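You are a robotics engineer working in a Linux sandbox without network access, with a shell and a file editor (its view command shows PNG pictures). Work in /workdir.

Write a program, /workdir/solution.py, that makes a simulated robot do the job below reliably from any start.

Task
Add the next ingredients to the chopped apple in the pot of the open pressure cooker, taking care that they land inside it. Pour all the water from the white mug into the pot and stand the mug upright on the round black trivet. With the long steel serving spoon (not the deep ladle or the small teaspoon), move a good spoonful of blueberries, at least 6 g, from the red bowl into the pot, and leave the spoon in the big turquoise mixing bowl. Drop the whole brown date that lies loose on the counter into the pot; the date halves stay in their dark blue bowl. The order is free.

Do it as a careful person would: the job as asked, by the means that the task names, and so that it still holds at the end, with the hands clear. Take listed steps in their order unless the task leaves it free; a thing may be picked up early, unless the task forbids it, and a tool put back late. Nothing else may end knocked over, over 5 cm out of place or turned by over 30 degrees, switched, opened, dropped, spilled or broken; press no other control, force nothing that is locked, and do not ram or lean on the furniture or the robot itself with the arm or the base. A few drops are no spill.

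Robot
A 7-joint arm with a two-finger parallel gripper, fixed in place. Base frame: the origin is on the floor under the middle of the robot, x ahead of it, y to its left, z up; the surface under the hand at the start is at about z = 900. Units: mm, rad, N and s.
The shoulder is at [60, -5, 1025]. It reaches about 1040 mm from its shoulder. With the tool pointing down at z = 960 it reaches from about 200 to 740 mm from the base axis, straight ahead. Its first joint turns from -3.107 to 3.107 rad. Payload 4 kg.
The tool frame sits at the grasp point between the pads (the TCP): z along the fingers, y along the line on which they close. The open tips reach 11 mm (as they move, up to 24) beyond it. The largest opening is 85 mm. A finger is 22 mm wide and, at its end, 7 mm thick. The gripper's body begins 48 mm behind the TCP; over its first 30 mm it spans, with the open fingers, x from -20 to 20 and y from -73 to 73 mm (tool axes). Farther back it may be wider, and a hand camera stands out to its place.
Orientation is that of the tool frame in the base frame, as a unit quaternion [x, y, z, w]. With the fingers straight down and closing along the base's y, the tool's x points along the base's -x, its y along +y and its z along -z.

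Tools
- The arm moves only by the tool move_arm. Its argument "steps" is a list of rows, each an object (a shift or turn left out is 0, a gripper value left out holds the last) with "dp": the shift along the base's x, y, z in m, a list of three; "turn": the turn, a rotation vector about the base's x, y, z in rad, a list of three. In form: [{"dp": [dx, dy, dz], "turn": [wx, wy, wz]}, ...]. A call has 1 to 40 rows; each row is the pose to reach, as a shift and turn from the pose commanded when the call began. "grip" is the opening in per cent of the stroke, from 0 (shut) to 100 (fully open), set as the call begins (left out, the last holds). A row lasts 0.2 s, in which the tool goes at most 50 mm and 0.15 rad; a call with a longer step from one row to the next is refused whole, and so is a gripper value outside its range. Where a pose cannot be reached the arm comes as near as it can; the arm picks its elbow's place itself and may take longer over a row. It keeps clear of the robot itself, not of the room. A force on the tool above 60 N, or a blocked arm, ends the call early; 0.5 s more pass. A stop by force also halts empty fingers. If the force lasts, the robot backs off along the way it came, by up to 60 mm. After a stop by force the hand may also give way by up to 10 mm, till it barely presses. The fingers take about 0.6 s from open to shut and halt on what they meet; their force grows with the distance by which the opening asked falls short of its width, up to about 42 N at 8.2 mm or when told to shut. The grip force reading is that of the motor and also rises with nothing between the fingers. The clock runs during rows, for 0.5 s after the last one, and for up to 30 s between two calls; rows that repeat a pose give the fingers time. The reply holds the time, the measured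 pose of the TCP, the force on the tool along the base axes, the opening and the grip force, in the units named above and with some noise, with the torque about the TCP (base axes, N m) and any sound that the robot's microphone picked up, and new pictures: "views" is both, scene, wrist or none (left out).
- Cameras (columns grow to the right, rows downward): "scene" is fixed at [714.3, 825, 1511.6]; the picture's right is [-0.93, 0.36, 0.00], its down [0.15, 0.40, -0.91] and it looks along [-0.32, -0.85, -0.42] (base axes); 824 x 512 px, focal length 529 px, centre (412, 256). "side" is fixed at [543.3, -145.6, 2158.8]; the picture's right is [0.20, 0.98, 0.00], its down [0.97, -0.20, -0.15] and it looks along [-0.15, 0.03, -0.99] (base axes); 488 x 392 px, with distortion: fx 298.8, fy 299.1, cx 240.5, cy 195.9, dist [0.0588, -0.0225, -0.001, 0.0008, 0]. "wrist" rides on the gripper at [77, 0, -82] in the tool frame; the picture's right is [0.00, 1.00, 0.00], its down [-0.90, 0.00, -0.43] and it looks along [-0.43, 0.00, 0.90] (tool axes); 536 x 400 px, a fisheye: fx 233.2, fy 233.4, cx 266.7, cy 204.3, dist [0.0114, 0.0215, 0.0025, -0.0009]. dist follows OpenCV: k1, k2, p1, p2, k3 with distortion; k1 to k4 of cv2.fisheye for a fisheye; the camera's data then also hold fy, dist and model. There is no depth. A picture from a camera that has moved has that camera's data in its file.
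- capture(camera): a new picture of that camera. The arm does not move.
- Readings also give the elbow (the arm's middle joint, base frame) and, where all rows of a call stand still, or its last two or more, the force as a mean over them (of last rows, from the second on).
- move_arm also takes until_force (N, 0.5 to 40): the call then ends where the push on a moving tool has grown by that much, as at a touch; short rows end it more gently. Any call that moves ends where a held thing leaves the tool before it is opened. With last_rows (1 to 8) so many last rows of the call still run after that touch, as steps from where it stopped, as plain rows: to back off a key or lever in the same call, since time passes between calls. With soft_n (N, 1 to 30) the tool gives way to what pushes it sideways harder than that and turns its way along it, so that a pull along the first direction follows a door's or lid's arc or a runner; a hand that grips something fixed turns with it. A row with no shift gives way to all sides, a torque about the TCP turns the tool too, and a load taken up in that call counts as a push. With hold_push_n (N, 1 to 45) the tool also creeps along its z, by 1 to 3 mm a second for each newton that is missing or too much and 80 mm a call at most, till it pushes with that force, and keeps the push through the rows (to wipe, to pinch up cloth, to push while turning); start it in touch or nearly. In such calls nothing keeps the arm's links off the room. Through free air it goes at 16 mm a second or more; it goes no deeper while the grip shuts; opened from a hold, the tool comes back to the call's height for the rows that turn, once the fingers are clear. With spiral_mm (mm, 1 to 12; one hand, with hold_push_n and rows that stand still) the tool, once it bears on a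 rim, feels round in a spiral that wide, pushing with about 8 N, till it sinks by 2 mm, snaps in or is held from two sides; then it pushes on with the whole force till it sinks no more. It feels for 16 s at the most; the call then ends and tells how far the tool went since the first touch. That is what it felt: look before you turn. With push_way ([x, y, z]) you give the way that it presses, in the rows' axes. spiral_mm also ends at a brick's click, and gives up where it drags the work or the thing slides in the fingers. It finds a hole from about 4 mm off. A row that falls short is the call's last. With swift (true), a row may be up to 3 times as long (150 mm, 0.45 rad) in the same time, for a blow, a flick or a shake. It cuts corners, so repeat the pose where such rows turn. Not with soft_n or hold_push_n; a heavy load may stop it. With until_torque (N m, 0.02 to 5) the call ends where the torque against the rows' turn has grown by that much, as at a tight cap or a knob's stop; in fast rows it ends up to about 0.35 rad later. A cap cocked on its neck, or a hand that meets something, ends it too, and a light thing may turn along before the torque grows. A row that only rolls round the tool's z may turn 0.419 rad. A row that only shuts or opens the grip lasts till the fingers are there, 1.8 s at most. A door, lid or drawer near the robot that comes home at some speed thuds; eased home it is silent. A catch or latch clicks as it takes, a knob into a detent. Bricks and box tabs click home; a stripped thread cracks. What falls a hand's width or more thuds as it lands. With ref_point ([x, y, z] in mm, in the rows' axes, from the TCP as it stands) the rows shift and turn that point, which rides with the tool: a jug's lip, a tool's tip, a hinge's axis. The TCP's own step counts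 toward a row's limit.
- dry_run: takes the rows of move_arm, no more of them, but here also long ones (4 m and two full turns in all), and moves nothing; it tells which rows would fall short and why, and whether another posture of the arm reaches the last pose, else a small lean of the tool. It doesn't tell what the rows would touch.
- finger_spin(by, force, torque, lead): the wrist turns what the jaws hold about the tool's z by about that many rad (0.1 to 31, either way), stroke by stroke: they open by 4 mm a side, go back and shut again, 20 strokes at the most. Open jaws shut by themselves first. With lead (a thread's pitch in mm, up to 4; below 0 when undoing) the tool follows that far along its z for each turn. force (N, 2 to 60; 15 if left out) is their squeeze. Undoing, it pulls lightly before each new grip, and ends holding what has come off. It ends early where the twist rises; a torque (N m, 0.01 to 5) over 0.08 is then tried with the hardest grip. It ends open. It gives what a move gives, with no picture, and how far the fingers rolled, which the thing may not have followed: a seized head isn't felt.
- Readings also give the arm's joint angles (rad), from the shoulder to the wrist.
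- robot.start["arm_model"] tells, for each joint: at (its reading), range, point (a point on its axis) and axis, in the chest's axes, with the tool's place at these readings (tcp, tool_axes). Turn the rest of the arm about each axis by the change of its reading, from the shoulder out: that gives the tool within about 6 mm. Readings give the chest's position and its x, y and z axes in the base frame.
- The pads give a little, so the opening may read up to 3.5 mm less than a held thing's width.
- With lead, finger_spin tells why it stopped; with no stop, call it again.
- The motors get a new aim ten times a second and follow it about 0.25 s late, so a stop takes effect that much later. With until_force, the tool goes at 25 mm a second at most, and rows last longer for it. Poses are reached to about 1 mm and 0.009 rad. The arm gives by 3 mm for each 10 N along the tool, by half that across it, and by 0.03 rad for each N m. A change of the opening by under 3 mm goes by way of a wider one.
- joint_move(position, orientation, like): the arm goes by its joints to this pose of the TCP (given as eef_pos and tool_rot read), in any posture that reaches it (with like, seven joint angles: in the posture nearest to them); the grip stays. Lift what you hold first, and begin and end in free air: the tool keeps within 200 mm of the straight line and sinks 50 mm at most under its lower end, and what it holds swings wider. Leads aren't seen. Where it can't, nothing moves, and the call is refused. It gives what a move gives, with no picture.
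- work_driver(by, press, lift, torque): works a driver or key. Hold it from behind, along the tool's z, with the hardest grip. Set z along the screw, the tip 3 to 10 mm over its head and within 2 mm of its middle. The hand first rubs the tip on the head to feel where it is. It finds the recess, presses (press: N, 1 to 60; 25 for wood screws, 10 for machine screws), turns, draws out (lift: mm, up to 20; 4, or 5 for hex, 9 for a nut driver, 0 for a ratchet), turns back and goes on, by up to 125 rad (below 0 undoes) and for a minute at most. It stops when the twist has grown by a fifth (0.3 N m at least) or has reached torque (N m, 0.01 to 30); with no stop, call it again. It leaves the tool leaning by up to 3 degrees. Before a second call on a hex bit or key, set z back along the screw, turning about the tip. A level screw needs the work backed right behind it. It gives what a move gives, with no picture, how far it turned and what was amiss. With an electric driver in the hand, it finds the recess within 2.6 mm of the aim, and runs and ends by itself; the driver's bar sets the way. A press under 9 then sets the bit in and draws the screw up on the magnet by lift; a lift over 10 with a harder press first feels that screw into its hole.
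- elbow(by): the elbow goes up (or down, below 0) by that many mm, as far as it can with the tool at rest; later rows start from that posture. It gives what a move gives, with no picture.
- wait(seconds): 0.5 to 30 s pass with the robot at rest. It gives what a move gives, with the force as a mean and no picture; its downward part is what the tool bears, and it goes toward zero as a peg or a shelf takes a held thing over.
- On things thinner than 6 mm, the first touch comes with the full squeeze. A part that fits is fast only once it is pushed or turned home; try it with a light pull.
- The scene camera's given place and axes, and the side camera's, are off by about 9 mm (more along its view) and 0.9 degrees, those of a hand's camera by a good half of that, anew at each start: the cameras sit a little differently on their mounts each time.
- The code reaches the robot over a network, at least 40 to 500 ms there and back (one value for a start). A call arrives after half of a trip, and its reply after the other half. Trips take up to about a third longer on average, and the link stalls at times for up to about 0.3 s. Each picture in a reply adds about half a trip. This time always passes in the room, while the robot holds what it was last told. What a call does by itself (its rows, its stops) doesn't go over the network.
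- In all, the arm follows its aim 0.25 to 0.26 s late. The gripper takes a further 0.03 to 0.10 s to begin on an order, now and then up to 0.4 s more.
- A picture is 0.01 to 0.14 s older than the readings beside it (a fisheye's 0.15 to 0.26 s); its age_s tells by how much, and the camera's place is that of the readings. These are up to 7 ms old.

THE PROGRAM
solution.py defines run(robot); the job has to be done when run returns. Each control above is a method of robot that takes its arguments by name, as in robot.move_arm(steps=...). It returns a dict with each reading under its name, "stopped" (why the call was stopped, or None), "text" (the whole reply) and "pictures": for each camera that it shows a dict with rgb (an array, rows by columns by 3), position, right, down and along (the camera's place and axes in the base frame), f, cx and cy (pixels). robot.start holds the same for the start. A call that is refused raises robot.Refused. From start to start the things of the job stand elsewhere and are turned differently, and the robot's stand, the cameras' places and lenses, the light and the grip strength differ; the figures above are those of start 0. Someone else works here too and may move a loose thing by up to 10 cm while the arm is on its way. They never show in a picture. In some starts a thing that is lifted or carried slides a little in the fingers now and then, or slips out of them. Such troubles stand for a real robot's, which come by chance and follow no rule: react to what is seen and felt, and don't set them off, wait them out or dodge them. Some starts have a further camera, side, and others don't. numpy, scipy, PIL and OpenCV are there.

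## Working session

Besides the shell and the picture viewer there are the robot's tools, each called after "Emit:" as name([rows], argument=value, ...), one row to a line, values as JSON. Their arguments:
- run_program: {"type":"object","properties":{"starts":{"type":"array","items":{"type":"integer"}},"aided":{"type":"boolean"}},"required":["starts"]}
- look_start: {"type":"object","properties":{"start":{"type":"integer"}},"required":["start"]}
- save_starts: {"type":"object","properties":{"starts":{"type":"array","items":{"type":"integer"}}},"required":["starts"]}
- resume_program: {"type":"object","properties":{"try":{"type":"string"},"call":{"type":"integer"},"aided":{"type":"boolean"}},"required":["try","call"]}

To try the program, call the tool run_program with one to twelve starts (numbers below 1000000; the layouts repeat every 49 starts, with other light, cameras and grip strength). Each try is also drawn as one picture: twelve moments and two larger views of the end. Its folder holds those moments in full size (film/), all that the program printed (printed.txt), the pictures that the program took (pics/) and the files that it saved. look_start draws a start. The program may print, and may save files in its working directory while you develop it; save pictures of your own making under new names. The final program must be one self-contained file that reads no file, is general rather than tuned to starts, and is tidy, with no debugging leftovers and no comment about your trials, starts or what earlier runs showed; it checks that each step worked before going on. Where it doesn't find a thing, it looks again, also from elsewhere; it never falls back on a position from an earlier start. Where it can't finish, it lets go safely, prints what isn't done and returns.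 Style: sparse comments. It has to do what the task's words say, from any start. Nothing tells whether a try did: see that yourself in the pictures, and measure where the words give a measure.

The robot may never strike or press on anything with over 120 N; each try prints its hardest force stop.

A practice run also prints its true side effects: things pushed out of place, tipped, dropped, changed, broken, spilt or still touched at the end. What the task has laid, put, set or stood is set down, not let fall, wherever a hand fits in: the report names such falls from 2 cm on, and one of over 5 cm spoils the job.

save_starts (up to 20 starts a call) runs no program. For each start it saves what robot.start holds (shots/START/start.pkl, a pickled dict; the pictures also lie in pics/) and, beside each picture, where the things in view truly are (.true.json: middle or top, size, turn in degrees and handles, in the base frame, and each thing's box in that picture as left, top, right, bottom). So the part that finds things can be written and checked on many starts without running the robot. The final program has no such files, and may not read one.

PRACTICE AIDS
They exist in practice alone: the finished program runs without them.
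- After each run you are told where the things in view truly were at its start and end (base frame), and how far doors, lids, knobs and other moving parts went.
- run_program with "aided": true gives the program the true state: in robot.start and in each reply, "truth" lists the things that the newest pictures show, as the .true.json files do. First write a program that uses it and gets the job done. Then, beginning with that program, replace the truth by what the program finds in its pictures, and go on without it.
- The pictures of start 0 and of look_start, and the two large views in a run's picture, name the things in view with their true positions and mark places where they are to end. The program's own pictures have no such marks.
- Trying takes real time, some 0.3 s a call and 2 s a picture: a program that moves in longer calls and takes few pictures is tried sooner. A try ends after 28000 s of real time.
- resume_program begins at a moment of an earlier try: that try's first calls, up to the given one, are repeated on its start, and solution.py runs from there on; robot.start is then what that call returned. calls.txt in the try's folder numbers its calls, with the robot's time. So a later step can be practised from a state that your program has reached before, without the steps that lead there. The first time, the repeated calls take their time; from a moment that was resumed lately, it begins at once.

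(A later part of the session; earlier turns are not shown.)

```bash
cd /workdir; cat dev/p2.py dev/p3.py
```

```text
# ---------------------------------------------------------------- pictures

WOOD = np.array([130.0, 85.0, 52.0])


def tone(rgb, name):
    """How much each pixel has a kind of colour, from 0 to 1."""
    def above(value, low, high):
        return np.clip((value - low) / (high - low), 0, 1)
    r, g, b = np.moveaxis(np.log((cv2.GaussianBlur(rgb, (0, 0), 0.7) + 6) / (WOOD + 6)), -1, 0).astype(np.float32)
    light, red, blue = 0.4 * r + 0.6 * g, r - g, b - g
    grey = above(0.8 * blue - red, 0.18, 0.48)
    plain = grey * above(red, -1.1, -0.7) * above(blue, -0.15, 0.1)
    dark = above(-light, 0.45, 0.95)
    black = above(-light, 0.2, 0.9) * above(-red, -0.2, 0.0)
    return {
        'foreign': lambda: np.maximum.reduce([grey, above(red, 0.12, 0.32), dark, above(-red, 0.15, 0.3), above(-blue, 0.25, 0.5)]),
        'white': lambda: plain * above(light, -0.35, 0.25),
        'steel': lambda: np.maximum(plain, above(-light, 0.7, 1.1) * above(-red, -0.15, 0.0)),
        'iron': lambda: plain * above(-light, -0.25, 0.1),
        'black': lambda: black,
        'light': lambda: 1 - black,
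        'red': lambda: above(red, 0.5, 1.0),
        'teal': lambda: above(-red, 0.8, 1.3) * above(blue, -0.2, 0.05),
        'brown': lambda: above(red, -0.08, 0.15) * above(-red, -1.3, -1.0) * above(red - light, 0.15, 0.75),
        'apple': lambda: above(-blue, -0.2, -0.05) * above(light, -0.3, 0.1) * above(-red, 0.05, 0.2),
    }[name]().astype(np.float32)


class View:
    """One picture with its camera. mount is the camera's turn (rad) and shift (mm) on its mount, in its own axes."""

    def __init__(self, picture, mount, width=85.0, held=()):
        self.picture, self.mount = picture, mount
        self.given = np.column_stack([picture['right'], picture['down'], picture['along']])
        self.focal = np.array([picture['f'], picture.get('fy', picture['f'])])
        self.centre = np.array([picture['cx'], picture['cy']])
        self.k = np.r_[1, picture['dist']][::-1]
        self.rgb = picture['rgb'].astype(np.float32)
        self.open = self.unblocked(width, held)
        self.tones = {}
        self.balance()

    def pose(self):
        return self.picture['position'] + self.given @ self.mount[3:], self.given @ turn(self.mount[:3])

    def lens(self, c):
        r = np.hypot(c[..., 0], c[..., 1]) + 1e-9
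        theta = np.arctan2(r, c[..., 2])
        return c[..., :2] * (theta * np.polyval(self.k, theta ** 2) / r)[..., None] * self.focal + self.centre

    def project(self, points):
        origin, axes = self.pose()
        return self.lens((points - origin) @ axes)

    def on_plane(self, pixels, z):
        xy = (np.asarray(pixels, float) - self.centre) / self.focal
        r = np.hypot(xy[..., 0], xy[..., 1]) + 1e-9
        theta = r
        for _ in range(8):
            theta = r / np.polyval(self.k, theta ** 2)
        origin, axes = self.pose()
        ray = np.concatenate([xy * (np.sin(theta) / r)[..., None], np.cos(theta)[..., None]], -1) @ axes.T
        return origin + ray * ((z - origin[2]) / np.minimum(ray[..., 2], -1e-3))[..., None]

    def unblocked(self, width, held):
        """Pixels that show the room and not the hand, what it holds or the lens's dark edge."""
        mask = np.zeros(self.rgb.shape[:2], np.uint8)
        cv2.circle(mask, tuple(int(c) for c in self.centre), int(1.1 * self.focal[0]), 1, -1)
        for points in [box_points(box, 12) for box in hand_boxes(width)[:5]] + list(held):
            pixels = self.lens((points - CAMERA_AT) @ CAMERA_AXES)
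            cv2.fillConvexPoly(mask, cv2.convexHull(np.clip(pixels, -999, 999).astype(np.int32)), 0)
        return cv2.erode(mask, np.ones((19, 19), np.uint8)).astype(np.float32)

    def balance(self):
        """Scale the colours so that the counter's wood has the same colour in every picture."""
        r, g, b = np.moveaxis(cv2.GaussianBlur(self.rgb, (0, 0), 1.5) + 2, -1, 0)
        wood = (self.open > 0) & (r > 1.15 * g) & (r < 2.1 * g) & (g > 1.12 * b) & (g < 2.4 * b) & (r > 40)
        if wood.sum() > 500:
            self.rgb *= (WOOD / np.median(self.rgb[wood], axis=0)).astype(np.float32)

    def tone(self, name):
        if name not in self.tones:
            self.tones[name] = tone(self.rgb, name)
        return self.tones[name]

    def sample(self, image, points):
        pixels = self.project(points).astype(np.float32)
        return cv2.remap(image, pixels[..., 0], pixels[..., 1], cv2.INTER_LINEAR)


def grid(centre, half, step, z):
    a = np.arange(-round(half / step), round(half / step) + 1) * step
    x, y = np.meshgrid(centre[0] + a, centre[1] + a, indexing='ij')
    return np.dstack([x, y, np.full_like(x, z)])


def peak_offset(score, i, j):
    def vertex(a, b, c):
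        return 0.5 * (a - c) / min(a - 2 * b + c, -1e-9)
    return np.array([vertex(*score[i - 1:i + 2, j]), vertex(*score[i, j - 1:j + 2])])


def calibrate(views, mount):
    """Fit the mount so that the counter's grain lies at the same place in all views; gives how many patches agree."""
    step, half = 1.5, 22
    middle = np.mean([v.picture['position'] for v in views], axis=0)
    points = grid(middle, 640, step, COUNTER)
    for reach in (14, 3):
        maps = []
        for v in views:
            steep = np.hypot(*(points - v.pose()[0]).T[:2]).T < 1.2 * (v.pose()[0][2] - COUNTER)
            good = v.sample(v.open * (v.tone('foreign') < 0.6), points) * steep > 0.99
            good = cv2.erode(good.astype(np.uint8), np.ones((7, 7), np.uint8)).astype(np.float32)
            grey = v.sample(np.log(v.rgb[..., 0] + v.rgb[..., 1] + 10), points) * good
            fine, broad = (cv2.GaussianBlur(grey, (0, 0), s) / (cv2.GaussianBlur(good, (0, 0), s) + 1e-6) for s in (1.3, 6))
            maps.append(((fine - broad) * good, cv2.blur(good, (2 * half + 1,) * 2)))
        pairs = []
        for a in range(len(views)):
            for b in range(a):
                pixels = []
                edge = half + reach
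                for i, j in np.argwhere(np.minimum(maps[a][1], maps[b][1])[edge:-edge:30, edge:-edge:30] > 0.9) * 30 + edge:
                    score = cv2.matchTemplate(maps[b][0][i - edge:i + edge + 1, j - edge:j + edge + 1],
                                              maps[a][0][i - half:i + half + 1, j - half:j + half + 1], cv2.TM_CCOEFF_NORMED)
                    m, n = np.unravel_index(score.argmax(), score.shape)
                    if score[m, n] > 0.45 and 0 < m < 2 * reach and 0 < n < 2 * reach:
                        shift = (np.array([m, n]) - reach + peak_offset(score, m, n)) * step
                        pixels.append([views[a].project(points[i, j]), views[b].project(points[i, j] + at(shift, 0))])
                if pixels:
                    pairs.append((views[a], views[b], np.array(pixels)))

        def misfit(x):
            mount[:] = x
            errors = [(a.on_plane(px[:, 0], COUNTER) - b.on_plane(px[:, 1], COUNTER))[:, :2].ravel() for a, b, px in pairs]
            return np.concatenate(errors + [x / [0.02, 0.02, 0.02, 10, 10, 10]])
        for scale in (3.0, 0.6):
            fit = least_squares(misfit, mount.copy(), loss='cauchy', f_scale=scale, x_scale=[0.003] * 3 + [1] * 3)
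            mount[:] = fit.x
    return int((np.abs(fit.fun) < 1).sum()) // 2


# ---------------------------------------------------------------- the things: sizes in mm, heights above the counter

MUG_RADIUS, MUG_HEIGHT, TRIVET_HEIGHT, POT_HEIGHT, APPLE_HEIGHT, SPOON_TIP = 39.0, 95.0, 18.0, 225.0, 155.0, 134.0


def spoon_half_width(s):
    handle = np.interp(s, [-134, -129, -100, -37, 35, 48, 56], [3, 8.5, 9, 6.5, 4, 5, 10], 0, 0)
    bowl = 28.1 * np.sqrt(np.clip(1 - ((s - 89) / np.where(s < 89, 37.5, 45)) ** 2, 0, 1))
    return np.maximum(handle, bowl)


def spoon_height(s):
    return np.interp(s, [-134, -100, -70, 0, 35, 55], [1, 2, 5, 16.5, 21, 19.5])


def outline(x, y, z):
    """Points of a closed, counter-clockwise outline and their outward normals."""
    points = np.column_stack(np.broadcast_arrays(x, y, z)).astype(float)
    along = np.roll(points, -1, 0) - np.roll(points, 1, 0)
    normals = np.cross(along, UP)
    return points, normals / np.linalg.norm(normals, axis=1, keepdims=True)


def oval(a, b, z, n=72):
    t = np.arange(n) * 2 * np.pi / n
    return outline(a * np.cos(t), b * np.sin(t), z)


def spoon_outline(first=-SPOON_TIP):
    s = np.r_[-134, -132, np.arange(-128, 50, 6), 89 + np.cos(np.linspace(2.7, 0.1, 22)) * np.linspace(37.5, 45, 22)]
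    s = s[s >= first]
    w, z = spoon_half_width(s), spoon_height(s)
    return outline(np.r_[s, s[::-1]], np.r_[-w, w[::-1]], np.r_[z, z[::-1]])


def ring(inner, outer, stretch=1.0):
    return lambda x, y: (np.hypot(x / stretch, y) >= inner) & (np.hypot(x / stretch, y) <= outer)


def spoon_part(first, last):
    return lambda x, y: (np.abs(y) < spoon_half_width(x)) & (x >= first) & (x <= last)


def spoon_border(x, y):
    def within(margin):
        return (np.abs(y) < spoon_half_width(x * SPOON_TIP / (SPOON_TIP + margin)) + margin) & (np.abs(x) < SPOON_TIP + margin)
    return within(14) & ~within(4)


# height and size of the top, turns to try, (colour, weight, area) of its look, colour inside its edge, that edge, least score
Shape = namedtuple('Shape', 'z size turns areas edge_tone edge least')
SHAPES = {
    'mug': Shape(MUG_HEIGHT, 52, [0], [('white', 1, ring(32, 39)), ('steel', 0.3, ring(0, 25)), ('white', -0.3, ring(0, 20)),
                                       ('white', -0.8, ring(42, 50))], 'white', oval(39.3, 39.3, MUG_HEIGHT), 0.45),
    'date': Shape(10, 38, rad(np.arange(0, 180, 15)), [('brown', 1, ring(0, 11.5, 1.75)), ('brown', -0.7, ring(15, 21, 1.6)),
                                                       ('foreign', -0.5, ring(15, 21, 1.6))], 'brown', oval(21.5, 12.3, 10, 36), 0.3),
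    'spoon': Shape(14, 150, rad(np.arange(0, 360, 4)), [('steel', 0.55, spoon_part(-134, 50)), ('steel', 0.45, spoon_part(50, 134)),
                                                        ('foreign', -1, spoon_border)], 'steel', spoon_outline(), 0.45),
    'trivet': Shape(15, 106, [0], [('iron', 0.8, ring(82, 90)), ('iron', 0.3, ring(0, 80)), ('iron', -1, ring(94, 104))],
                    'iron', oval(89.5, 89.5, 15), 0.45),
    'red bowl': Shape(54, 100, [0], [('red', 1, ring(72, 86)), ('red', -0.5, ring(0, 30)), ('red', -0.7, ring(90, 99))],
                      'red', oval(87, 87, 54), 0.5),
    'mixing bowl': Shape(85, 120, [0], [('teal', 1, ring(70, 104)), ('teal', -0.7, ring(108, 118))], 'teal', oval(105, 105, 85), 0.5),
    'pot': Shape(POT_HEIGHT, 118, [0], [('black', 1, ring(102, 116)), ('black', -0.7, ring(0, 98)), ('apple', 0.5, ring(0, 85))],
                 'light', oval(99, 99, POT_HEIGHT), 0.35),
}
Place = namedtuple('Place', 'p yaw score')


def tone_maps(views, names, points):
    """Colours at the points, averaged over the views that show them, steep views counting most."""
    total, weight = 0, 0
    for v in views:
        ray = v.pose()[0] - points
        layers = v.sample(np.dstack([v.open] + [v.tone(n) for n in names]), points)
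        w = (layers[..., :1] > 0.99) * (ray[..., 2:] ** 2 / (ray ** 2).sum(-1, keepdims=True)) ** 2
        total, weight = total + w * layers[..., 1:], weight + w
    return (total / (weight + 1e-6)).astype(np.float32), weight[..., 0]


def search(views, name, centre, reach):
    """The best match of a thing's look within reach of the centre and standing at its height, or None."""
    shape = SHAPES[name]
    step = 3.0 if reach > 300 else 2.0
    points = grid(centre, reach + shape.size, step, centre[2] + shape.z)
    names = sorted({area[0] for area in shape.areas})
    maps = tone_maps(views, names, points)[0]
    local = grid([0, 0], shape.size, step, 0)
    n = len(local) // 2
    points = points[n:-n, n:-n]
    far = np.hypot(points[..., 0] - centre[0], points[..., 1] - centre[1]) > reach
    best = Place(None, 0, -1)
    for yaw in shape.turns:
        x, y, _ = np.moveaxis(local @ rz(yaw), -1, 0)
        pattern = np.zeros(x.shape + (len(names),), np.float32)
        for colour, weight, area in shape.areas:
            pattern[..., names.index(colour)] += weight * area(x, y) / area(x, y).sum()
        score = cv2.matchTemplate(maps.reshape(maps.shape[:2] + (-1,)), pattern, cv2.TM_CCORR) - far
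        if score.max() > best.score:
            best = Place(at(points[np.unravel_index(score.argmax(), score.shape)], centre[2]), yaw, float(score.max()))
    return best if best.score >= shape.least else None


def edge_score(view, colour, points, normals, blur):
    """How much stronger a colour is just inside an outline than just outside it."""
    pixels = view.project(points)
    across = view.project(points + normals) - pixels
    across *= blur / (np.linalg.norm(across, axis=1, keepdims=True) + 1e-9)

    def read(image, where):
        return ndimage.map_coordinates(image, where.T[::-1], order=1)
    seen = read(view.open, pixels)
    step = read(view.tone(colour), pixels - across) - read(view.tone(colour), pixels + across)
    return (step * seen).sum() / max(seen.sum(), 0.4 * len(seen))


def contrast(view, image, points, normals, blur):
    """How clear an edge of any colour lies along each of several outlines."""
    pixels = view.project(points)
    across = view.project(points + normals) - pixels
    across *= blur / np.linalg.norm(across, axis=-1, keepdims=True)
    inner, outer = (cv2.remap(image, (pixels + side * across).astype(np.float32), None, cv2.INTER_LINEAR) for side in (-1, 1))
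    return np.tanh(np.linalg.norm(inner - outer, axis=-1)).mean(-1)


def climb(score, steps, blurs=(4.0, 1.8)):
    x = np.zeros(len(steps))
    for blur in blurs:
        simplex = x + np.vstack([np.zeros(len(x)), np.diag(steps) * blur / 4])
        result = minimize(lambda x: -score(x, blur), x, method='Nelder-Mead',
                          options={'initial_simplex': simplex, 'xatol': 0.02, 'fatol': 1e-4, 'maxfev': 300})
        x = result.x
    return x, -result.fun


def refine(view, name, place):
    """Move a thing's outline onto its edge in the picture."""
    shape = SHAPES[name]
    points, normals = shape.edge
    turning = len(shape.turns) > 1

    def pose(x):
        return place.p + at(x, 0), place.yaw + (x[2] / shape.size if turning else 0)

    def score(x, blur):
        p, yaw = pose(x)
        R = rz(yaw)
        return edge_score(view, shape.edge_tone, p + points @ R.T, normals @ R.T, blur)
    x, best = climb(score, [3.0] * (2 + turning))
    return Place(*pose(x), best)


def best_bearing(views, colour, place, inside, outside):
    """The turn about a place that brings the inside points onto a colour and the outside points off it."""
    yaws = rad(np.arange(0, 360, 2))
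    turns = Rotation.from_rotvec(np.outer(yaws, UP)).as_matrix()
    score = 0
    for sign, points in ((1, inside), (-1, outside)):
        maps, weight = tone_maps(views, [colour], place.p + np.einsum('aij,nj->ani', turns, points))
        seen = weight > 0
        score = score + sign * (maps[..., 0] * seen).sum(1) / np.maximum(seen.sum(1), 0.3 * len(points))
    score = ndimage.uniform_filter1d(score, 3, mode='wrap')
    return place._replace(yaw=yaws[score.argmax()])


def mug_handle(views, mug):
    x, z = np.array([46, 52, 58, 64, 69, 72]), np.array([84, 85, 84, 79, 70, 58])

    def strips(*offsets):
        return np.vstack([np.column_stack([x, 0 * x + y, z]) for y in offsets])
    return best_bearing(views, 'white', mug, strips(-4, 0, 4), strips(-14, -11, 11, 14))


def cooker_lid(views, pot):
    def disc(*radii):
        y, z, _ = np.vstack([oval(r, r, 0, 36)[0] for r in radii]).T
        return np.column_stack([140 + 0.17 * z, y, 328 + z])
    return best_bearing(views, 'white', pot, disc(40, 80, 100, 112), disc(132, 145))


def share(view, colour, centre, radius):
    """The share of a level disc that has a colour, so far as the picture shows the disc."""
    points = grid(centre, radius, 2.0, centre[2])
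    seen = view.sample(view.open, points) * (np.linalg.norm(points - centre, axis=-1) < radius)
    return float((view.sample(view.tone(colour), points) * seen).sum() / max(seen.sum(), 1))
```

```bash
cd /workdir; cat dev/p4.py
```

```text
# ---------------------------------------------------------------- planning

DATE_OPENING, SPOON_OPENING, LAY_PITCH, CARRY_PITCH = 52, 34, 33, -7
# The way of the spoon's tip through the berries: ahead of the bowl's middle, above the counter, and the spoon's pitch.
SCOOP = [(45, 110, 0), (40, 70, 8), (20, 45, 30), (-25, 35, 58), (-28, 9, 58), (5, 8, 44), (40, 9, 31), (54, 12, 26),
         (62, 22, 21), (68, 34, 15), (73, 48, 9), (62, 68, 0), (50, 95, -5), (45, 135, CARRY_PITCH)]
# Each thing as upright tubes in its own frame: x, y, inner radius, outer radius, height.
TUBES = {
    'mug': [(0, 0, 0, 40, 95), (50, 0, 0, 9, 88), (68, 0, 0, 9, 88)],
    'date': [(-9, 0, 0, 13, 19), (9, 0, 0, 13, 19)],
    'spoon': [(s, 0, 0, spoon_half_width(s) + 3, spoon_height(s) + 2) for s in range(-126, 120, 18)],
    'trivet': [(0, 0, 0, 90, TRIVET_HEIGHT)],
    'red bowl': [(0, 0, 76, 88, 55), (0, 0, 0, 80, 26)],
    'mixing bowl': [(0, 0, 94, 106, 86), (0, 0, 80, 106, 40)],
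    'pot': [(0, 0, 88, 137, POT_HEIGHT + 2), (0, 0, 0, 155, 190), (-130, 0, 0, 40, 220)]
    + [(163, y, 0, 35, 335 + np.sqrt(121 ** 2 - (1.2 * y) ** 2)) for y in range(-100, 101, 25)],
}
BODIES = {
    'date': np.vstack([oval(21, 12, z, 10)[0] for z in (0, 19)]),
    'spoon': np.vstack([spoon_outline()[0][::2], oval(26, 17, 4, 12)[0] + [90, 0, 0], [[92, 0, 0]]]),
    'mug': np.vstack([oval(39, 39, z, 16)[0] for z in (0, 32, 64, 95)] + [box_points((48, 77, -7, 7, 12, 87), 20)]),
}
# What shows of a held thing: outlines, the contrast of a clear edge, least score, and how far it may slide (along, up, aside, turn).
Rims = namedtuple('Rims', 'outlines contrast least slides')
RIMS = {'spoon': Rims([spoon_outline(30)], 0.4, 0.78, (15, 6, 2, 30)),
        'mug': Rims([oval(r, r, z, 36) for r, z in ((39.3, 95), (36.3, 95), (35, 6))], 0.25, 0.6, (9, 18, 2, 20))}
Load = namedtuple('Load', 'name grip')
Plan = namedtuple('Plan', 'cost poses load', defaults=[None])


def frame(place):
    return place.p, rz(place.yaw)


def load_points(load):
    """A held thing's surface in the tool frame; its grip is the tool's pose in the thing's frame."""
    return (BODIES[load.name] - load.grip[0]) @ load.grip[1]


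def carried(width, load):
    return np.vstack([hand_points(width)] + ([load_points(load)] if load else []))


def refit(view, load, pose):
    """The load as a picture shows it, for it may have slid or turned between the pads; None if the picture is unclear."""
    rims, (p, R) = RIMS[load.name], load.grip
    points, normals = (np.vstack(part) for part in zip(*rims.outlines))
    points, normals = (points - p) @ R, normals @ R
    ways = np.array([np.cross(R[:, 1], UP), UP, R[:, 1]]) @ R
    image = np.log(cv2.GaussianBlur(view.rgb, (0, 0), 0.7) + 15) / rims.contrast

    def scores(slides, blur):
        turns = (pose[1] @ turn(np.outer(slides[:, 3] / 100, [0, 1, 0]))).transpose(0, 2, 1)
        moved = pose[0] + (points + (slides[:, :3] @ ways)[:, None]) @ turns
        return contrast(view, image, moved, normals @ turns, blur) - 0.05 * ((slides / rims.slides) ** 2).sum(1)
    along, up = rims.slides[:2]
    coarse = np.array(list(product(np.arange(-along, along + 1), np.arange(-up, up + 1, 3), [0], np.arange(-48, 49, 2))))
    start = coarse[scores(coarse, 2.5).argmax()]
    x, score = climb(lambda x, blur: scores((start + x)[None], blur)[0], [2.0] * 4, (2.5, 1.5))
    x += start
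    tilt = ry(x[3] / 100)
    refit.score = score  # DEV
    return load._replace(grip=inverse((tilt @ (x[:3] @ ways - p @ R), tilt @ R.T))) if score > rims.least else None


def low_grip(x, height, width, heading, lean):
    """A grip on something flat, with the pads just off the counter."""
    z = 2.5 + fingertip(width) * np.cos(lean) + 11 * np.sin(lean)
    return at([x, 0] - (z - height) * np.tan(lean) * flat(heading)[:2], z), tool(heading, lean)


class Room:
    """Where things stand, and which ways of doing a step keep the hand clear of them."""

    def __init__(self, arm):
        self.arm, self.places, self.clutter, self.tried = arm, {}, [], []

    def tubes(self, skip):
        tubes = self.clutter + [(*self.arm.shoulder[:2], 0, 60, 250)]
        for name, place in self.places.items():
            if name not in skip:
                for x, y, inner, outer, top in TUBES[name]:
                    x, y, top = place.p + rz(place.yaw) @ [x, y, top - COUNTER]
                    tubes.append((x, y, inner, outer, top))
        return np.array(tubes)

    def clearance(self, points, tubes, enough):
        points = points[points[:, 2].argsort()] - [0, 0, COUNTER]
        outside = np.maximum(points[:, :2].min(0) - tubes[:, :2], tubes[:, :2] - points[:, :2].max(0)).max(1)
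        for x, y, inner, outer, top in tubes[(outside < tubes[:, 3] + enough) & (tubes[:, 4] + enough > points[0, 2])]:
            low = points[:np.searchsorted(points[:, 2], top + enough)]
            r = np.hypot(low[:, 0] - x, low[:, 1] - y)
            side = np.maximum(np.maximum(inner - r, r - outer), 0)
            enough = np.hypot(side, np.maximum(low[:, 2] - top, 0)).min(initial=enough)
        return enough

    def choose(self, plans, width, skip=(), enough=15.0, then=None):
        """The plan that does best on its own cost, clearance, joint travel and not having been tried; None if none is safe."""
        tubes = self.tubes(skip)
        best = Plan(np.inf, None)
        for plan in sorted(plans, key=lambda plan: plan.cost):
            if plan.cost >= best.cost:
                break
            margin = min(self.arm.posture(*pose)[1] for pose in plan.poses)
            cost = plan.cost + 60 * max(0.2 - margin, 0) + 5 * sum(apart(plan.poses[0], pose) < 60 for pose in self.tried)
            if margin < 0.03 or cost >= best.cost:
                continue
            body = carried(width, plan.load)
            room = self.clearance(np.vstack([p + body @ R.T for p, R in plan.poses]), tubes, enough)
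            cost += 30 * (1 - room / enough)
            if room > 3 and cost < best.cost:
                cost += then(plan) if then else 0
                best = plan._replace(cost=cost) if cost < best.cost else best
        return best if best.poses else None

    def headings(self, name, step=15):
        """Headings at a thing, with a small cost for turning away from the radial one."""
        radial = self.arm.azimuth(self.places[name].p)
        return [(radial + rad(a), abs(a) / 30) for a in range(-165, 166, step)]

    def route(self, end, load):
        """A way to a pose: up, in toward the base if need be, round, out and down."""
        def moved(pose, z, radius=np.inf):
            r = min(gap(self.arm.shoulder, pose[0]), radius)
            return at(self.arm.shoulder + r * flat(self.arm.azimuth(pose[0])), z), pose[1]
        plans, start, width = [], self.arm.pose, round(self.arm.width)
        for (i, height), (j, radius) in product(enumerate((110, 180, 260, 340)), enumerate((np.inf, 540, 450, 380))):
            a, b = (max(p[2], COUNTER + height - (carried(width, load) @ R[2]).min()) for p, R in (start, end))
            stops = [moved(start, a), moved(start, a, radius), moved(end, b, radius), moved(end, b)]
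            poses = stops[:1] + [pose for pair in zip(stops, stops[1:]) for pose in self.arm.arc(*pair)]
            plans.append(Plan(0.5 * i + 0.4 * j, poses, load))
        plan = self.choose(plans, width, enough=35)
        return plan and plan.poses + [end]

    def viewpoint(self, name, load):
        """A pose that shows a thing, clear of the fingers and of what they hold."""
        shape, plans = SHAPES[name], []
        target = self.places[name].p + shape.z * UP
        leans = [angles(load.grip[1])[1]] if load and load.name != 'date' else rad([15, 35, 55])
        for (heading, cost), lean, more in product(self.headings(name, 30), leans, (0, 60, 120)):
            R = tool(heading, lean)
            sight = [0.0, 0, 1] if load else [-0.3, 0, 0.95]
            p = target - R @ (CAMERA_AT + np.multiply(sight, 200 + 0.6 * shape.size + more + (70 if load else 0)))
            plans.append(Plan(cost + 3 * lean + more / 30, [(p, R)], load))
        return self.choose(plans, round(self.arm.width), enough=40)

    # Each plan below starts at a pose from which the camera sees its thing, and which is free from above.

    def take_date(self):
        plans = []
        for side, skew, lean in product((0, 180), (0, -15, 15, -30, 30), (0, 15, 30)):
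            grip = low_grip(0, 10, 23, rad(side + skew), rad(lean))
            pose = compose(frame(self.places['date']), grip)
            turned = abs(wrap(angles(pose[1])[0] - self.arm.azimuth(pose[0])))
            plans.append(Plan(abs(skew) / 4 + lean / 8 + turned, [shifted(pose, z * UP) for z in (70, 35, 0)]))
        return self.choose(plans, DATE_OPENING, ['date'])

    def drop_date(self, load):
        plans = []
        for (heading, cost), lean, z in product(self.headings('pot'), (35, 45, 55, 65), (235, 250, 270)):
            pose = pinned(np.array([0, 0, 15.0]), self.places['pot'].p + z * UP, tool(heading, rad(lean)))
            before = shifted(pose, 110 * UP - 110 * flat(heading))
            plans.append(Plan(cost + z / 8 + lean / 20, [before, shifted(pose, 40 * UP - 30 * flat(heading)), pose], load))
        return self.choose(plans, DATE_OPENING)

    def take_spoon(self):
        plans = []
        for lean, skew in product((35, 30, 25, 20), (0, -8, 8)):
            pose = compose(frame(self.places['spoon']), low_grip(5, 17, 9, rad(skew), rad(lean)))
            plans.append(Plan((35 - lean) / 2 + abs(skew), [shifted(pose, z * UP) for z in (80, 40, 0)]))
        return self.choose(plans, SPOON_OPENING, ['spoon'])

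    def spoon_poses(self, load, name, heading, steps, point=(SPOON_TIP, 0, 19.5)):
        """Tool poses for steps of the spoon's tip: how far ahead of a thing's middle, how high, pitch and roll."""
        return [compose(pinned(np.array(point), self.places[name].p + x * flat(heading) + z * UP,
                               rz(heading) @ ry(rad(pitch)) @ rx(rad(roll))), load.grip) for x, z, pitch, roll in steps]

    def scoop(self, load):
        steps = [(x, z, pitch, 0) for x, z, pitch in SCOOP]
        plans = [Plan(cost, self.spoon_poses(load, 'red bowl', heading, steps), load) for heading, cost in self.headings('red bowl')]
        return self.choose(plans, 10, ['red bowl'])

    def tip_spoon(self, load):
        plans = []
        for (heading, cost), side, (x, nose) in product(self.headings('pot'), (-1, 1), ((0, 0), (-15, 0), (-25, -8))):
            for z in (245, 260, 275):
                steps = [(x - 130, 285, CARRY_PITCH, 0), (x - 60, 280, CARRY_PITCH, 0), (x, 265, nose, 0)]
                steps += [(x, z, nose + 30 * (roll / 90) ** 2, side * roll) for roll in range(18, 91, 18)]
                plans.append(Plan(cost + (z - 245 - x) / 5, self.spoon_poses(load, 'pot', heading, steps, (90, 0, 15)), load))
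        return self.choose(plans, 10)

    def lay_spoon(self, load):
        plans = []
        steps = [(30, 150, 15, 0), (45, 70, LAY_PITCH, 0), (50, 32, LAY_PITCH, 0), (50, 6, LAY_PITCH, 0)]
        for heading, cost in self.headings('mixing bowl'):
            end = self.places['mixing bowl'].p - 190 * flat(heading)
            crowding = max(200 - gap(end, self.places['trivet'].p), 0) / 10
            plans.append(Plan(cost + crowding, self.spoon_poses(load, 'mixing bowl', heading, steps), load))
        return self.choose(plans, SPOON_OPENING, ['mixing bowl'])

    def take_mug(self):
        """The pads go on the mug's body, with its handle beyond them or under the palm."""
        mug, plans = frame(self.places['mug']), []
        grips = [(a, lean, 71, abs(a) / 15 + abs(lean - 55) / 5) for a in range(-54, 55, 9) for lean in (45, 55, 65)]
        grips += [(180 + a, 50, 78, 8 + abs(a) / 10) for a in range(-20, 21, 10)]
        for a, lean, z, cost in grips:
            pose = compose(mug, (at(-2 * flat(rad(a)), z), tool(rad(a), rad(lean))))
            back = -flat(angles(pose[1])[0])
            turned = abs(wrap(angles(pose[1])[0] - self.arm.azimuth(pose[0])))
            plans.append(Plan(cost + 2 * turned, [shifted(pose, d * back + z * UP) for d, z in ((60, 50), (42, 6), (0, 0))]))

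        def rest(plan):
            load = Load('mug', compose(inverse(mug), plan.poses[-1]))
            pour, stand = self.pour(load), self.stand_mug(load)
            return 0.3 * (pour.cost + stand.cost) if pour and stand else np.inf
        return self.choose(plans, 85, ['mug'], then=rest)

    def pour(self, load):
        """The lip stays over the pot's middle, and is a part of the rim away from both the fingers and the handle."""
        plans, ahead, tilts = [], angles(load.grip[1])[0], rad(np.arange(0, 137, 17))
        lifts = np.maximum(MUG_HEIGHT * np.cos(tilts) - 27, 0) + np.maximum(-110 * np.cos(tilts) - 27, 0)
        for (heading, cost), side, short, z in product(self.headings('pot')[6:-6], (-60, -72, 60, 72), (0, 20), (270, 290, 310)):
            lip, way = ahead + rad(side), heading + rad(side)
            if abs(wrap(lip)) > rad(55):
                spot = self.places['pot'].p - 10 * flat(way) - short * flat(heading)
                poses = [compose(pinned(at(MUG_RADIUS * flat(lip), MUG_HEIGHT), spot + (z + lift) * UP,
                                        rz(way) @ ry(tilt) @ rz(-lip)), load.grip) for tilt, lift in zip(tilts, lifts)]
                cost += (z - 270 + short + abs(side) - 60) / 4
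                poses.insert(0, shifted(poses[0], -150 * flat(heading)))
                plans += [Plan(cost, poses, load), Plan(cost + 25, poses[:-1], load)]
        return self.choose(plans, 78, ['mug'])

    def stand_mug(self, load):
        plans, ahead = [], angles(load.grip[1])[0]
        for heading, cost in self.headings('trivet'):
            pose = compose((self.places['trivet'].p + TRIVET_HEIGHT * UP, rz(heading - ahead)), load.grip)
            steps = ((250, 90), (60, 60), (0, 40), (0, 12), (0, 0))
            plans.append(Plan(cost, [shifted(pose, z * UP - d * flat(heading)) for d, z in steps], load))
        return self.choose(plans, 85, ['mug', 'trivet'], enough=25)
```

```bash
cd /workdir; cat dev/p5.py dev/dbg.py
```

```text
# ---------------------------------------------------------------- the job

class Trouble(Exception):
    pass


def need(value, trouble):
    if not value:
        raise Trouble(trouble)
    return value


# opening round the thing and on it, the widths that tell that it is held, and the least slide that is acted on
Grasp = namedtuple('Grasp', 'opening squeeze least most play')
GRASPS = {'date': Grasp(DATE_OPENING, 15, 17, 34, None), 'spoon': Grasp(SPOON_OPENING, 0, 5, 22, 5),
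          'mug': Grasp(85, 0, 68, 83, 7)}
# places to look from: azimuth, radius, height, turn of the heading, lean
LOOK_ROUND = [(a, 400, 350, 0, 20) for a in (60, 25, -10, -45, -80)] + [(a, 400, 350, 0, 50) for a in (-45, 0, 45)]
LOOK_AGAIN = [(a, 340, 400, 0, 5) for a in (-100, -60, -20, 20, 60)] + [(a, 380, 420, 0, 42) for a in (80, 20, -20, -70)]
SPOONFUL = 15


class Cook:
    def __init__(self, robot):
        self.robot, self.arm = robot, Arm(robot)
        self.room = Room(self.arm)
        self.mount = np.zeros(6)
        self.load, self.filled = None, False
        self.view, self.origin, self.way_in = None, None, []
        self.berries, self.full_weight = 0, None

    # moving

    def holds(self, name):
        return GRASPS[name].least < self.arm.width < GRASPS[name].most

    def check(self, free=True):
        if not free:
            self.arm.wait(0.6)
        if self.load and not self.holds(self.load.name):
            name, self.load, self.filled = self.load.name, None, False
            self.room.places[name] = Place(at(self.arm.p, COUNTER), 0, 0)
            raise Trouble('the %s slipped out' % name)
        need(free, 'the arm was stopped')

    def move(self, poses, speed=120.0, spin=0.45, **options):
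        self.check(self.arm.move(poses, speed, spin, **options))

    def feel(self, poses, force=2.5):
        """Move gently; true if something was touched on the way."""
        free = self.arm.move(poses, 25, 0.25, ramp=0, until_force=force)
        if not free:
            self.arm.wait(0.6)
        self.check()
        return not free

    def travel(self, pose, then=()):
        if apart(pose, self.arm.pose) > 40:
            poses = need(self.room.route(pose, self.load), 'there is no free way')
            if self.filled and self.arm.reaches(poses + list(then)):
                return self.move(poses, hold=1)
            if poses[0][0][2] > self.arm.p[2] + 2:
                self.move(poses[:1])
            self.arm.raise_elbow()
            for hop in self.arm.hops(poses[:-1]):
                self.check(self.arm.jump(*hop))
        self.move([pose], hold=1)

    def back_out(self):
        """Return along the way by which the hand came to a thing."""
        poses, self.way_in = self.way_in, []
        if poses:
            nearest = np.argmin([apart(pose, self.arm.pose) for pose in poses])
            self.move(poses[max(nearest - 1, 0)::-1], 90, hold=1)

    # looking

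    def picture(self):
        held = [load_points(self.load)] if self.load else []
        self.view = View(self.robot.capture(camera='wrist')['pictures']['wrist'], self.mount, self.arm.width, held)
        self.robot.note(self)  # DEV
        return self.view

    def sweep(self, stops):
        views = []
        for azimuth, radius, height, heading, lean in stops:
            lean = angles(self.load.grip[1])[1] if self.filled else rad(lean)
            pose = at(self.arm.shoulder + radius * flat(rad(azimuth)), COUNTER + height), tool(rad(azimuth + heading), lean)
            if 'mug' in self.room.places or self.load:
                self.travel(pose)
            else:
                self.check(self.arm.jump(*pose))
                self.arm.wait(0.5)
            views.append(self.picture())
        return views

    def locate(self, views, name, centre=None, reach=None):
        if centre is None:
            centre, reach = at(self.arm.shoulder, COUNTER), 950 if name == 'pot' else 800
        place = search(views, name, centre, reach)
        if place:
            if len(views) == 1:
                place = refine(views[0], name, place)
            finder = {'mug': mug_handle, 'pot': cooker_lid}.get(name)
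            self.room.places[name] = finder(views, place) if finder else place
            self.robot.seen(name, self.room.places[name])  # DEV
        return place

    def survey(self):
        """Look over the counter, calibrate the camera on these views, and locate everything."""
        views = []
        for stops in (LOOK_ROUND, LOOK_AGAIN):
            views += self.sweep(stops)
            pot = search(views, 'pot', at(self.arm.shoulder, COUNTER), 950)
            if pot:
                a = np.degrees(self.arm.azimuth(pot.p))
                views += self.sweep([(a - 45, 450, 250, 75, 15), (a - 25, 360, 250, 0, 0), (a - 30, 420, 250, -75, 15)])
                agreeing = calibrate(views, self.mount)
                self.robot.say('calib', agreeing, self.mount.round(5))  # DEV
                if all([self.locate(views, name) for name in SHAPES]) and agreeing > 150:
                    return
        need('pot' in self.room.places, 'the pot was not found')

    def find(self, name):
        """Look for a thing where it was last seen, then from elsewhere, and then all over the counter."""
        self.robot.tag = 'find ' + name  # DEV
        for attempt in range(3):
            if attempt == 2 or name not in self.room.places:
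                need(self.locate(self.sweep(LOOK_AGAIN), name), 'the %s was not found' % name)
            plan = self.room.viewpoint(name, self.load)
            if plan:
                self.travel(plan.poses[0])
                if self.locate([self.picture()], name, self.room.places[name].p, 140):
                    return
                self.room.tried.append(plan.poses[0])
        raise Trouble('the %s was not found' % name)

    def confirm(self, name, leeway=8):
        """A thing's place in a new picture, or None if it is not where it was."""
        old = self.room.places[name]
        new = refine(self.picture(), name, old)
        self.robot.seen(name, new)  # DEV
        return new if new.score > 0.3 and gap(new.p, old.p) < leeway else None

    def note_slide(self):
        """Correct the grip and the way ahead if the last picture shows the load to have slid."""
        old = self.load
        new = old and old.name in RIMS and refit(self.view, old, self.arm.pose)
        if old and old.name in RIMS: self.robot.held(old, new or old, self.arm.pose, refit.score)  # DEV
        if not new or np.linalg.norm(load_points(new) - load_points(old), axis=1).max() < GRASPS[old.name].play:
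            return False
        self.load = new
        self.way_in[:] = [compose(compose(pose, inverse(old.grip)), new.grip) for pose in self.way_in]
        return True

    def approach(self, name, planner):
        """Go to the start of a plan for a thing and look again from there; gives the plan's poses."""
        if not self.load or name not in self.room.places:
            self.find(name)
        for _ in range(4):
            poses = need(planner(), 'there is no room at the ' + name).poses
            self.robot.tag = 'near ' + name  # DEV
            self.travel(poses[0], poses[1:])
            place = self.confirm(name)
            slid = self.note_slide()
            if not place:
                self.find(name)
            elif not slid:
                change = compose(frame(place), inverse(frame(self.room.places[name])))
                self.room.places[name] = place
                self.way_in = [compose(change, pose) for pose in poses]
                return self.way_in
        raise Trouble('the %s is not where it was' % name)

    # handling

    def take(self, name):
        self.arm.grip(GRASPS[name].opening)
        poses = self.approach(name, getattr(self.room, 'take_' + name))
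        self.robot.tag = 'take ' + name  # DEV
        for pose in poses[1:]:
            self.feel([pose])
            need(self.confirm(name), 'the %s was moved' % name)
            need(np.linalg.norm(self.arm.p - pose[0]) < 4, 'something is in the way at the ' + name)
        self.arm.grip(GRASPS[name].squeeze)
        need(self.holds(name), 'the %s was missed' % name)
        self.origin = self.room.places.pop(name)
        p, R = compose(inverse(frame(self.origin)), self.arm.pose)
        heading, lean, _ = angles(R)
        heading *= name == 'mug'
        self.load = Load(name, (at(flat(heading) * (p @ flat(heading)), p[2]), tool(heading, lean)))
        self.filled, self.way_in = name == 'mug', []
        self.move([shifted(self.arm.pose, 40 * UP)], 60, hold=1)
        if name in RIMS:
            self.picture()
            self.note_slide()

    def let_go(self):
        """Open on a load that has been set down, and lift the hand off it."""
        name, self.load, self.filled, self.way_in = self.load.name, None, False, []
        self.arm.grip(GRASPS[name].opening)
        back = -flat(angles(self.arm.R)[0]) * (name == 'mug')
        self.move([shifted(self.arm.pose, d * back + z * UP) for d, z in ((42, 8), (60, 110))], 70, hold=1)

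    def put_back(self):
        """Set the load down where it was taken, or else on what lies below it."""
        name = self.load.name
        pose = compose(frame(self.origin), self.load.grip)
        with suppress(Trouble):
            self.back_out()
            self.travel(shifted(pose, 60 * UP))
        if self.load:
            self.feel([(at(self.arm.p, pose[0][2] - 3), self.arm.R)], 3)
            self.room.places[name] = self.origin
            self.let_go()

    # the steps

    def date_in_pot(self):
        return share(self.view, 'brown', self.room.places['pot'].p + APPLE_HEIGHT * UP, 85)

    def drop_date(self):
        poses = self.approach('pot', lambda: self.room.drop_date(self.load))
        self.robot.tag = 'drop'  # DEV
        before = self.date_in_pot()
        if self.arm.move(poses[1:], 120, 0.45, hold=1):
            self.arm.grip(DATE_OPENING)
        else:
            need(self.arm.wait(0.6)['width'] < GRASPS['date'].least, 'the arm was stopped')
        self.load = None
        self.back_out()
        self.picture()
        self.robot.say('DATE', before, self.date_in_pot())  # DEV

    def scoop(self):
        poses = self.approach('red bowl', lambda: self.room.scoop(self.load))
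        self.robot.tag = 'scoop'  # DEV
        self.room.tried.append(poses[0])
        self.move(poses[1:3], 80, hold=1)
        need(self.confirm('red bowl', 12), 'the red bowl was moved')
        self.note_slide()
        self.move(poses[3:4], 80, hold=1)
        need(self.confirm('red bowl', 12), 'the red bowl was moved')
        self.move(poses[4:5], 30)
        self.move(poses[5:], 45, 0.4, hold=1)
        self.filled, self.way_in = True, []
        return self.count_berries()

    def count_berries(self):
        self.picture()
        self.note_slide()
        return 20

    def spoon_berries(self):
        if not self.filled:
            self.scoop()
        poses = self.approach('pot', lambda: self.room.tip_spoon(self.load))
        self.robot.tag = 'tip'  # DEV
        self.move(poses[1:3], 80)
        self.move(poses[3:], 80, 0.35, hold=4)
        self.filled = False
        self.back_out()
        self.count_berries()

    def lay_spoon(self):
        poses = self.approach('mixing bowl', lambda: self.room.lay_spoon(self.load))
        self.robot.tag = 'lay'  # DEV
        bowl = self.room.places['mixing bowl'].p + 15 * UP
        for i in (1, 2):
            self.move(poses[i:i + 1], 60, hold=1)
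            need(self.confirm('mixing bowl', 12), 'the mixing bowl was moved')
            self.note_slide()
        self.feel(poses[3:])
        p, R = compose(self.arm.pose, inverse(self.load.grip))
        self.room.clutter += [(*(p + s * R[:, 0])[:2], 0, 15, (p + s * R[:, 0])[2] + 10 - COUNTER) for s in range(-134, 0, 20)]
        self.let_go()
        self.robot.say('LAID', share(self.picture(), 'teal', bowl, 70))  # DEV

    def pour_water(self):
        poses = self.approach('pot', lambda: self.room.pour(self.load))
        self.robot.tag = 'pour'  # DEV
        self.full_weight = self.full_weight or self.arm.weigh()
        self.move(poses[1:3], 80, 0.3)
        self.move(poses[3:8], 80, 0.18)
        self.move(poses[8:], 80, 0.3)
        self.arm.wait(7)
        self.picture()  # DEV
        self.back_out()
        self.robot.say('WEIGHT', self.full_weight, self.arm.weigh())  # DEV
        self.filled = False

    def stand_mug(self):
        poses = self.approach('trivet', lambda: self.room.stand_mug(self.load))
        self.robot.tag = 'stand'  # DEV
        self.move(poses[1:3], 100, hold=1)
        self.picture()
        self.note_slide()
        need(self.feel([shifted(poses[-1], -15 * UP)], 3), 'the mug did not meet the trivet')
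        self.let_go()
        trivet = refine(self.picture(), 'trivet', self.room.places['trivet'])
        self.robot.seen('trivet', trivet)  # DEV
        mug = self.locate([self.view], 'mug', trivet.p + TRIVET_HEIGHT * UP, 120)

    def attempt(self, name, step):
        """Do a step with a thing in the hand, taking it up again if need be; true if the step worked."""
        for _ in range(5):
            try:
                self.room.tried += self.way_in[:1]
                if self.way_in and not self.load:
                    self.arm.grip(GRASPS[name].opening)
                self.back_out()
                if not self.load:
                    self.take(name)
                step()
                return True
            except (Trouble, self.robot.Refused) as trouble:
                print('Trouble:', trouble)
                self.robot.say('TROUBLE', trouble)  # DEV
                self.picture()  # DEV
        return False


def run(robot):
    robot = Spy(robot)  # DEV
    cook = Cook(robot)
    jobs = {'date': [(cook.drop_date, 'drop the date into the pot')],
            'spoon': [(cook.spoon_berries, 'spoon blueberries into the pot'), (cook.lay_spoon, 'leave the spoon in the mixing bowl')],
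            'mug': [(cook.pour_water, 'pour the water into the pot'), (cook.stand_mug, 'stand the mug on the trivet')]}
    try:
        cook.survey()
        for name, steps in 2 * list(jobs.items()):
            while steps and cook.attempt(name, steps[0][0]):
                steps.pop(0)
            if cook.load:
                cook.put_back()
        cook.back_out()
    except (Trouble, robot.Refused) as trouble:
        print('Trouble:', trouble)
    finally: robot.save()  # DEV
    left = [what for steps in jobs.values() for _, what in steps]
    print('Not done: ' + '; '.join(left) if left else 'All done.')


import pickle, time
class Spy:
    """dev only: logs every call"""
    def __init__(s, robot):
        s._r = robot; s.start = robot.start; s.Refused = robot.Refused; s.log = []; s.shots = []; s.tag = ''; s.last = robot.start
        s.truth = {}
        for t in robot.start.get('truth') or []: s.truth[t['name']] = t
    def __getattr__(s, name):
        def call(**kw):
            try: r = getattr(s._r, name)(**kw)
            except s.Refused as e: s.say('REFUSED', name, e); raise
            for t in r.get('truth') or []: s.truth[t['name']] = t
            if 'eef_pos' in r: s.last = r
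            s.log.append((name, s.tag, kw, {k: v for k, v in r.items() if k not in ('pictures', 'truth')}))
            for c, pic in (r.get('pictures') or {}).items():
                s.shots.append(dict(pic, cam=c, tag=s.tag, call=len(s.log), eef=s.last['eef_pos'], quat=s.last['tool_rot'], width=s.last['width'], truth=r.get('truth')))
            if name == 'dry_run': s.say('  dry', r['text'])
            if name not in ('capture', 'dry_run'):
                extra = [l for l in r['text'].split('\n') if l.split(':')[0] not in ('time_s','eef_pos','tool_rot','wrist_force','moment','width','finger_force','joint angles','elbow','chest position','chest axes','mean force',"joints allow a turn about the tool's z of")]
                h, l, b = np.degrees(angles(Rotation.from_quat(r['tool_rot']).as_matrix()))
                s.say('  #%d %s t%.0f p%s h%.0f l%.0f b%.0f F%s M%s w%s f%s q%s %s' % (len(s.log), name[:4], r['time_s'], r['eef_pos'], h, l, b, r['wrist_force'], r['moment'], r['width'], r['finger_force'], np.round(r['joint angles'], 1).tolist(), ' | '.join(extra)))
            return r
        return call
    def say(s, *a):
        with open('log.txt', 'a') as f: print(*a, file=f)
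    def save(s):
        st = dict(s.start)
        pickle.dump(dict(shots=s.shots, log=s.log, start=st), open('data.pkl', 'wb'))
    def seen(s, name, place):
        tn = {'spoon': 'serving spoon', 'red bowl': 'blueberry bowl', 'pot': 'inner pot'}.get(name, name); t = s.truth.get(tn); e = ''
        if t:
            c = at(t['centre'], 0) - (19 * flat(rad(t['yaw'])) if name == 'mug' else 0)
            e = 'err %s dyaw %.0f' % ((place.p - c)[:2].round(1), np.degrees(wrap(place.yaw - rad(t['yaw']))))
        s.say('SEEN', s.tag, name, place.p.round(1), 'yaw %.0f score %.2f' % (np.degrees(place.yaw), place.score), e)
    def note(s, cook):
        if cook.load: s.shots[-1].update(grip=tuple(cook.load.grip), load=cook.load.name)
        s.shots[-1]['mount'] = cook.mount.copy(); s.shots[-1]['places'] = {n: tuple(p) for n, p in cook.room.places.items()}
    def held(s, old, new, pose, score):
        slide = np.linalg.norm(load_points(new) - load_points(old), axis=1).max()
        t = s.truth.get({'spoon': 'serving spoon'}.get(old.name, old.name)); e = ''
        for load in (old, new):
            p, R = compose(pose, inverse(load.grip)); c = p + R @ ([19, 0, 47.5] if load.name == 'mug' else [0, 0, 10.8])
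            if t: e += ' | %s dtilt %.0f' % ((np.array(t['centre']) - c).round(0), t['tilt'] - np.degrees(np.arccos(R[2, 2])))
        s.shots[-1]['fit'] = tuple(new.grip)
        s.say('HELD', s.tag, old.name, 'score %.2f slide %.1f' % (score, slide), e)
```

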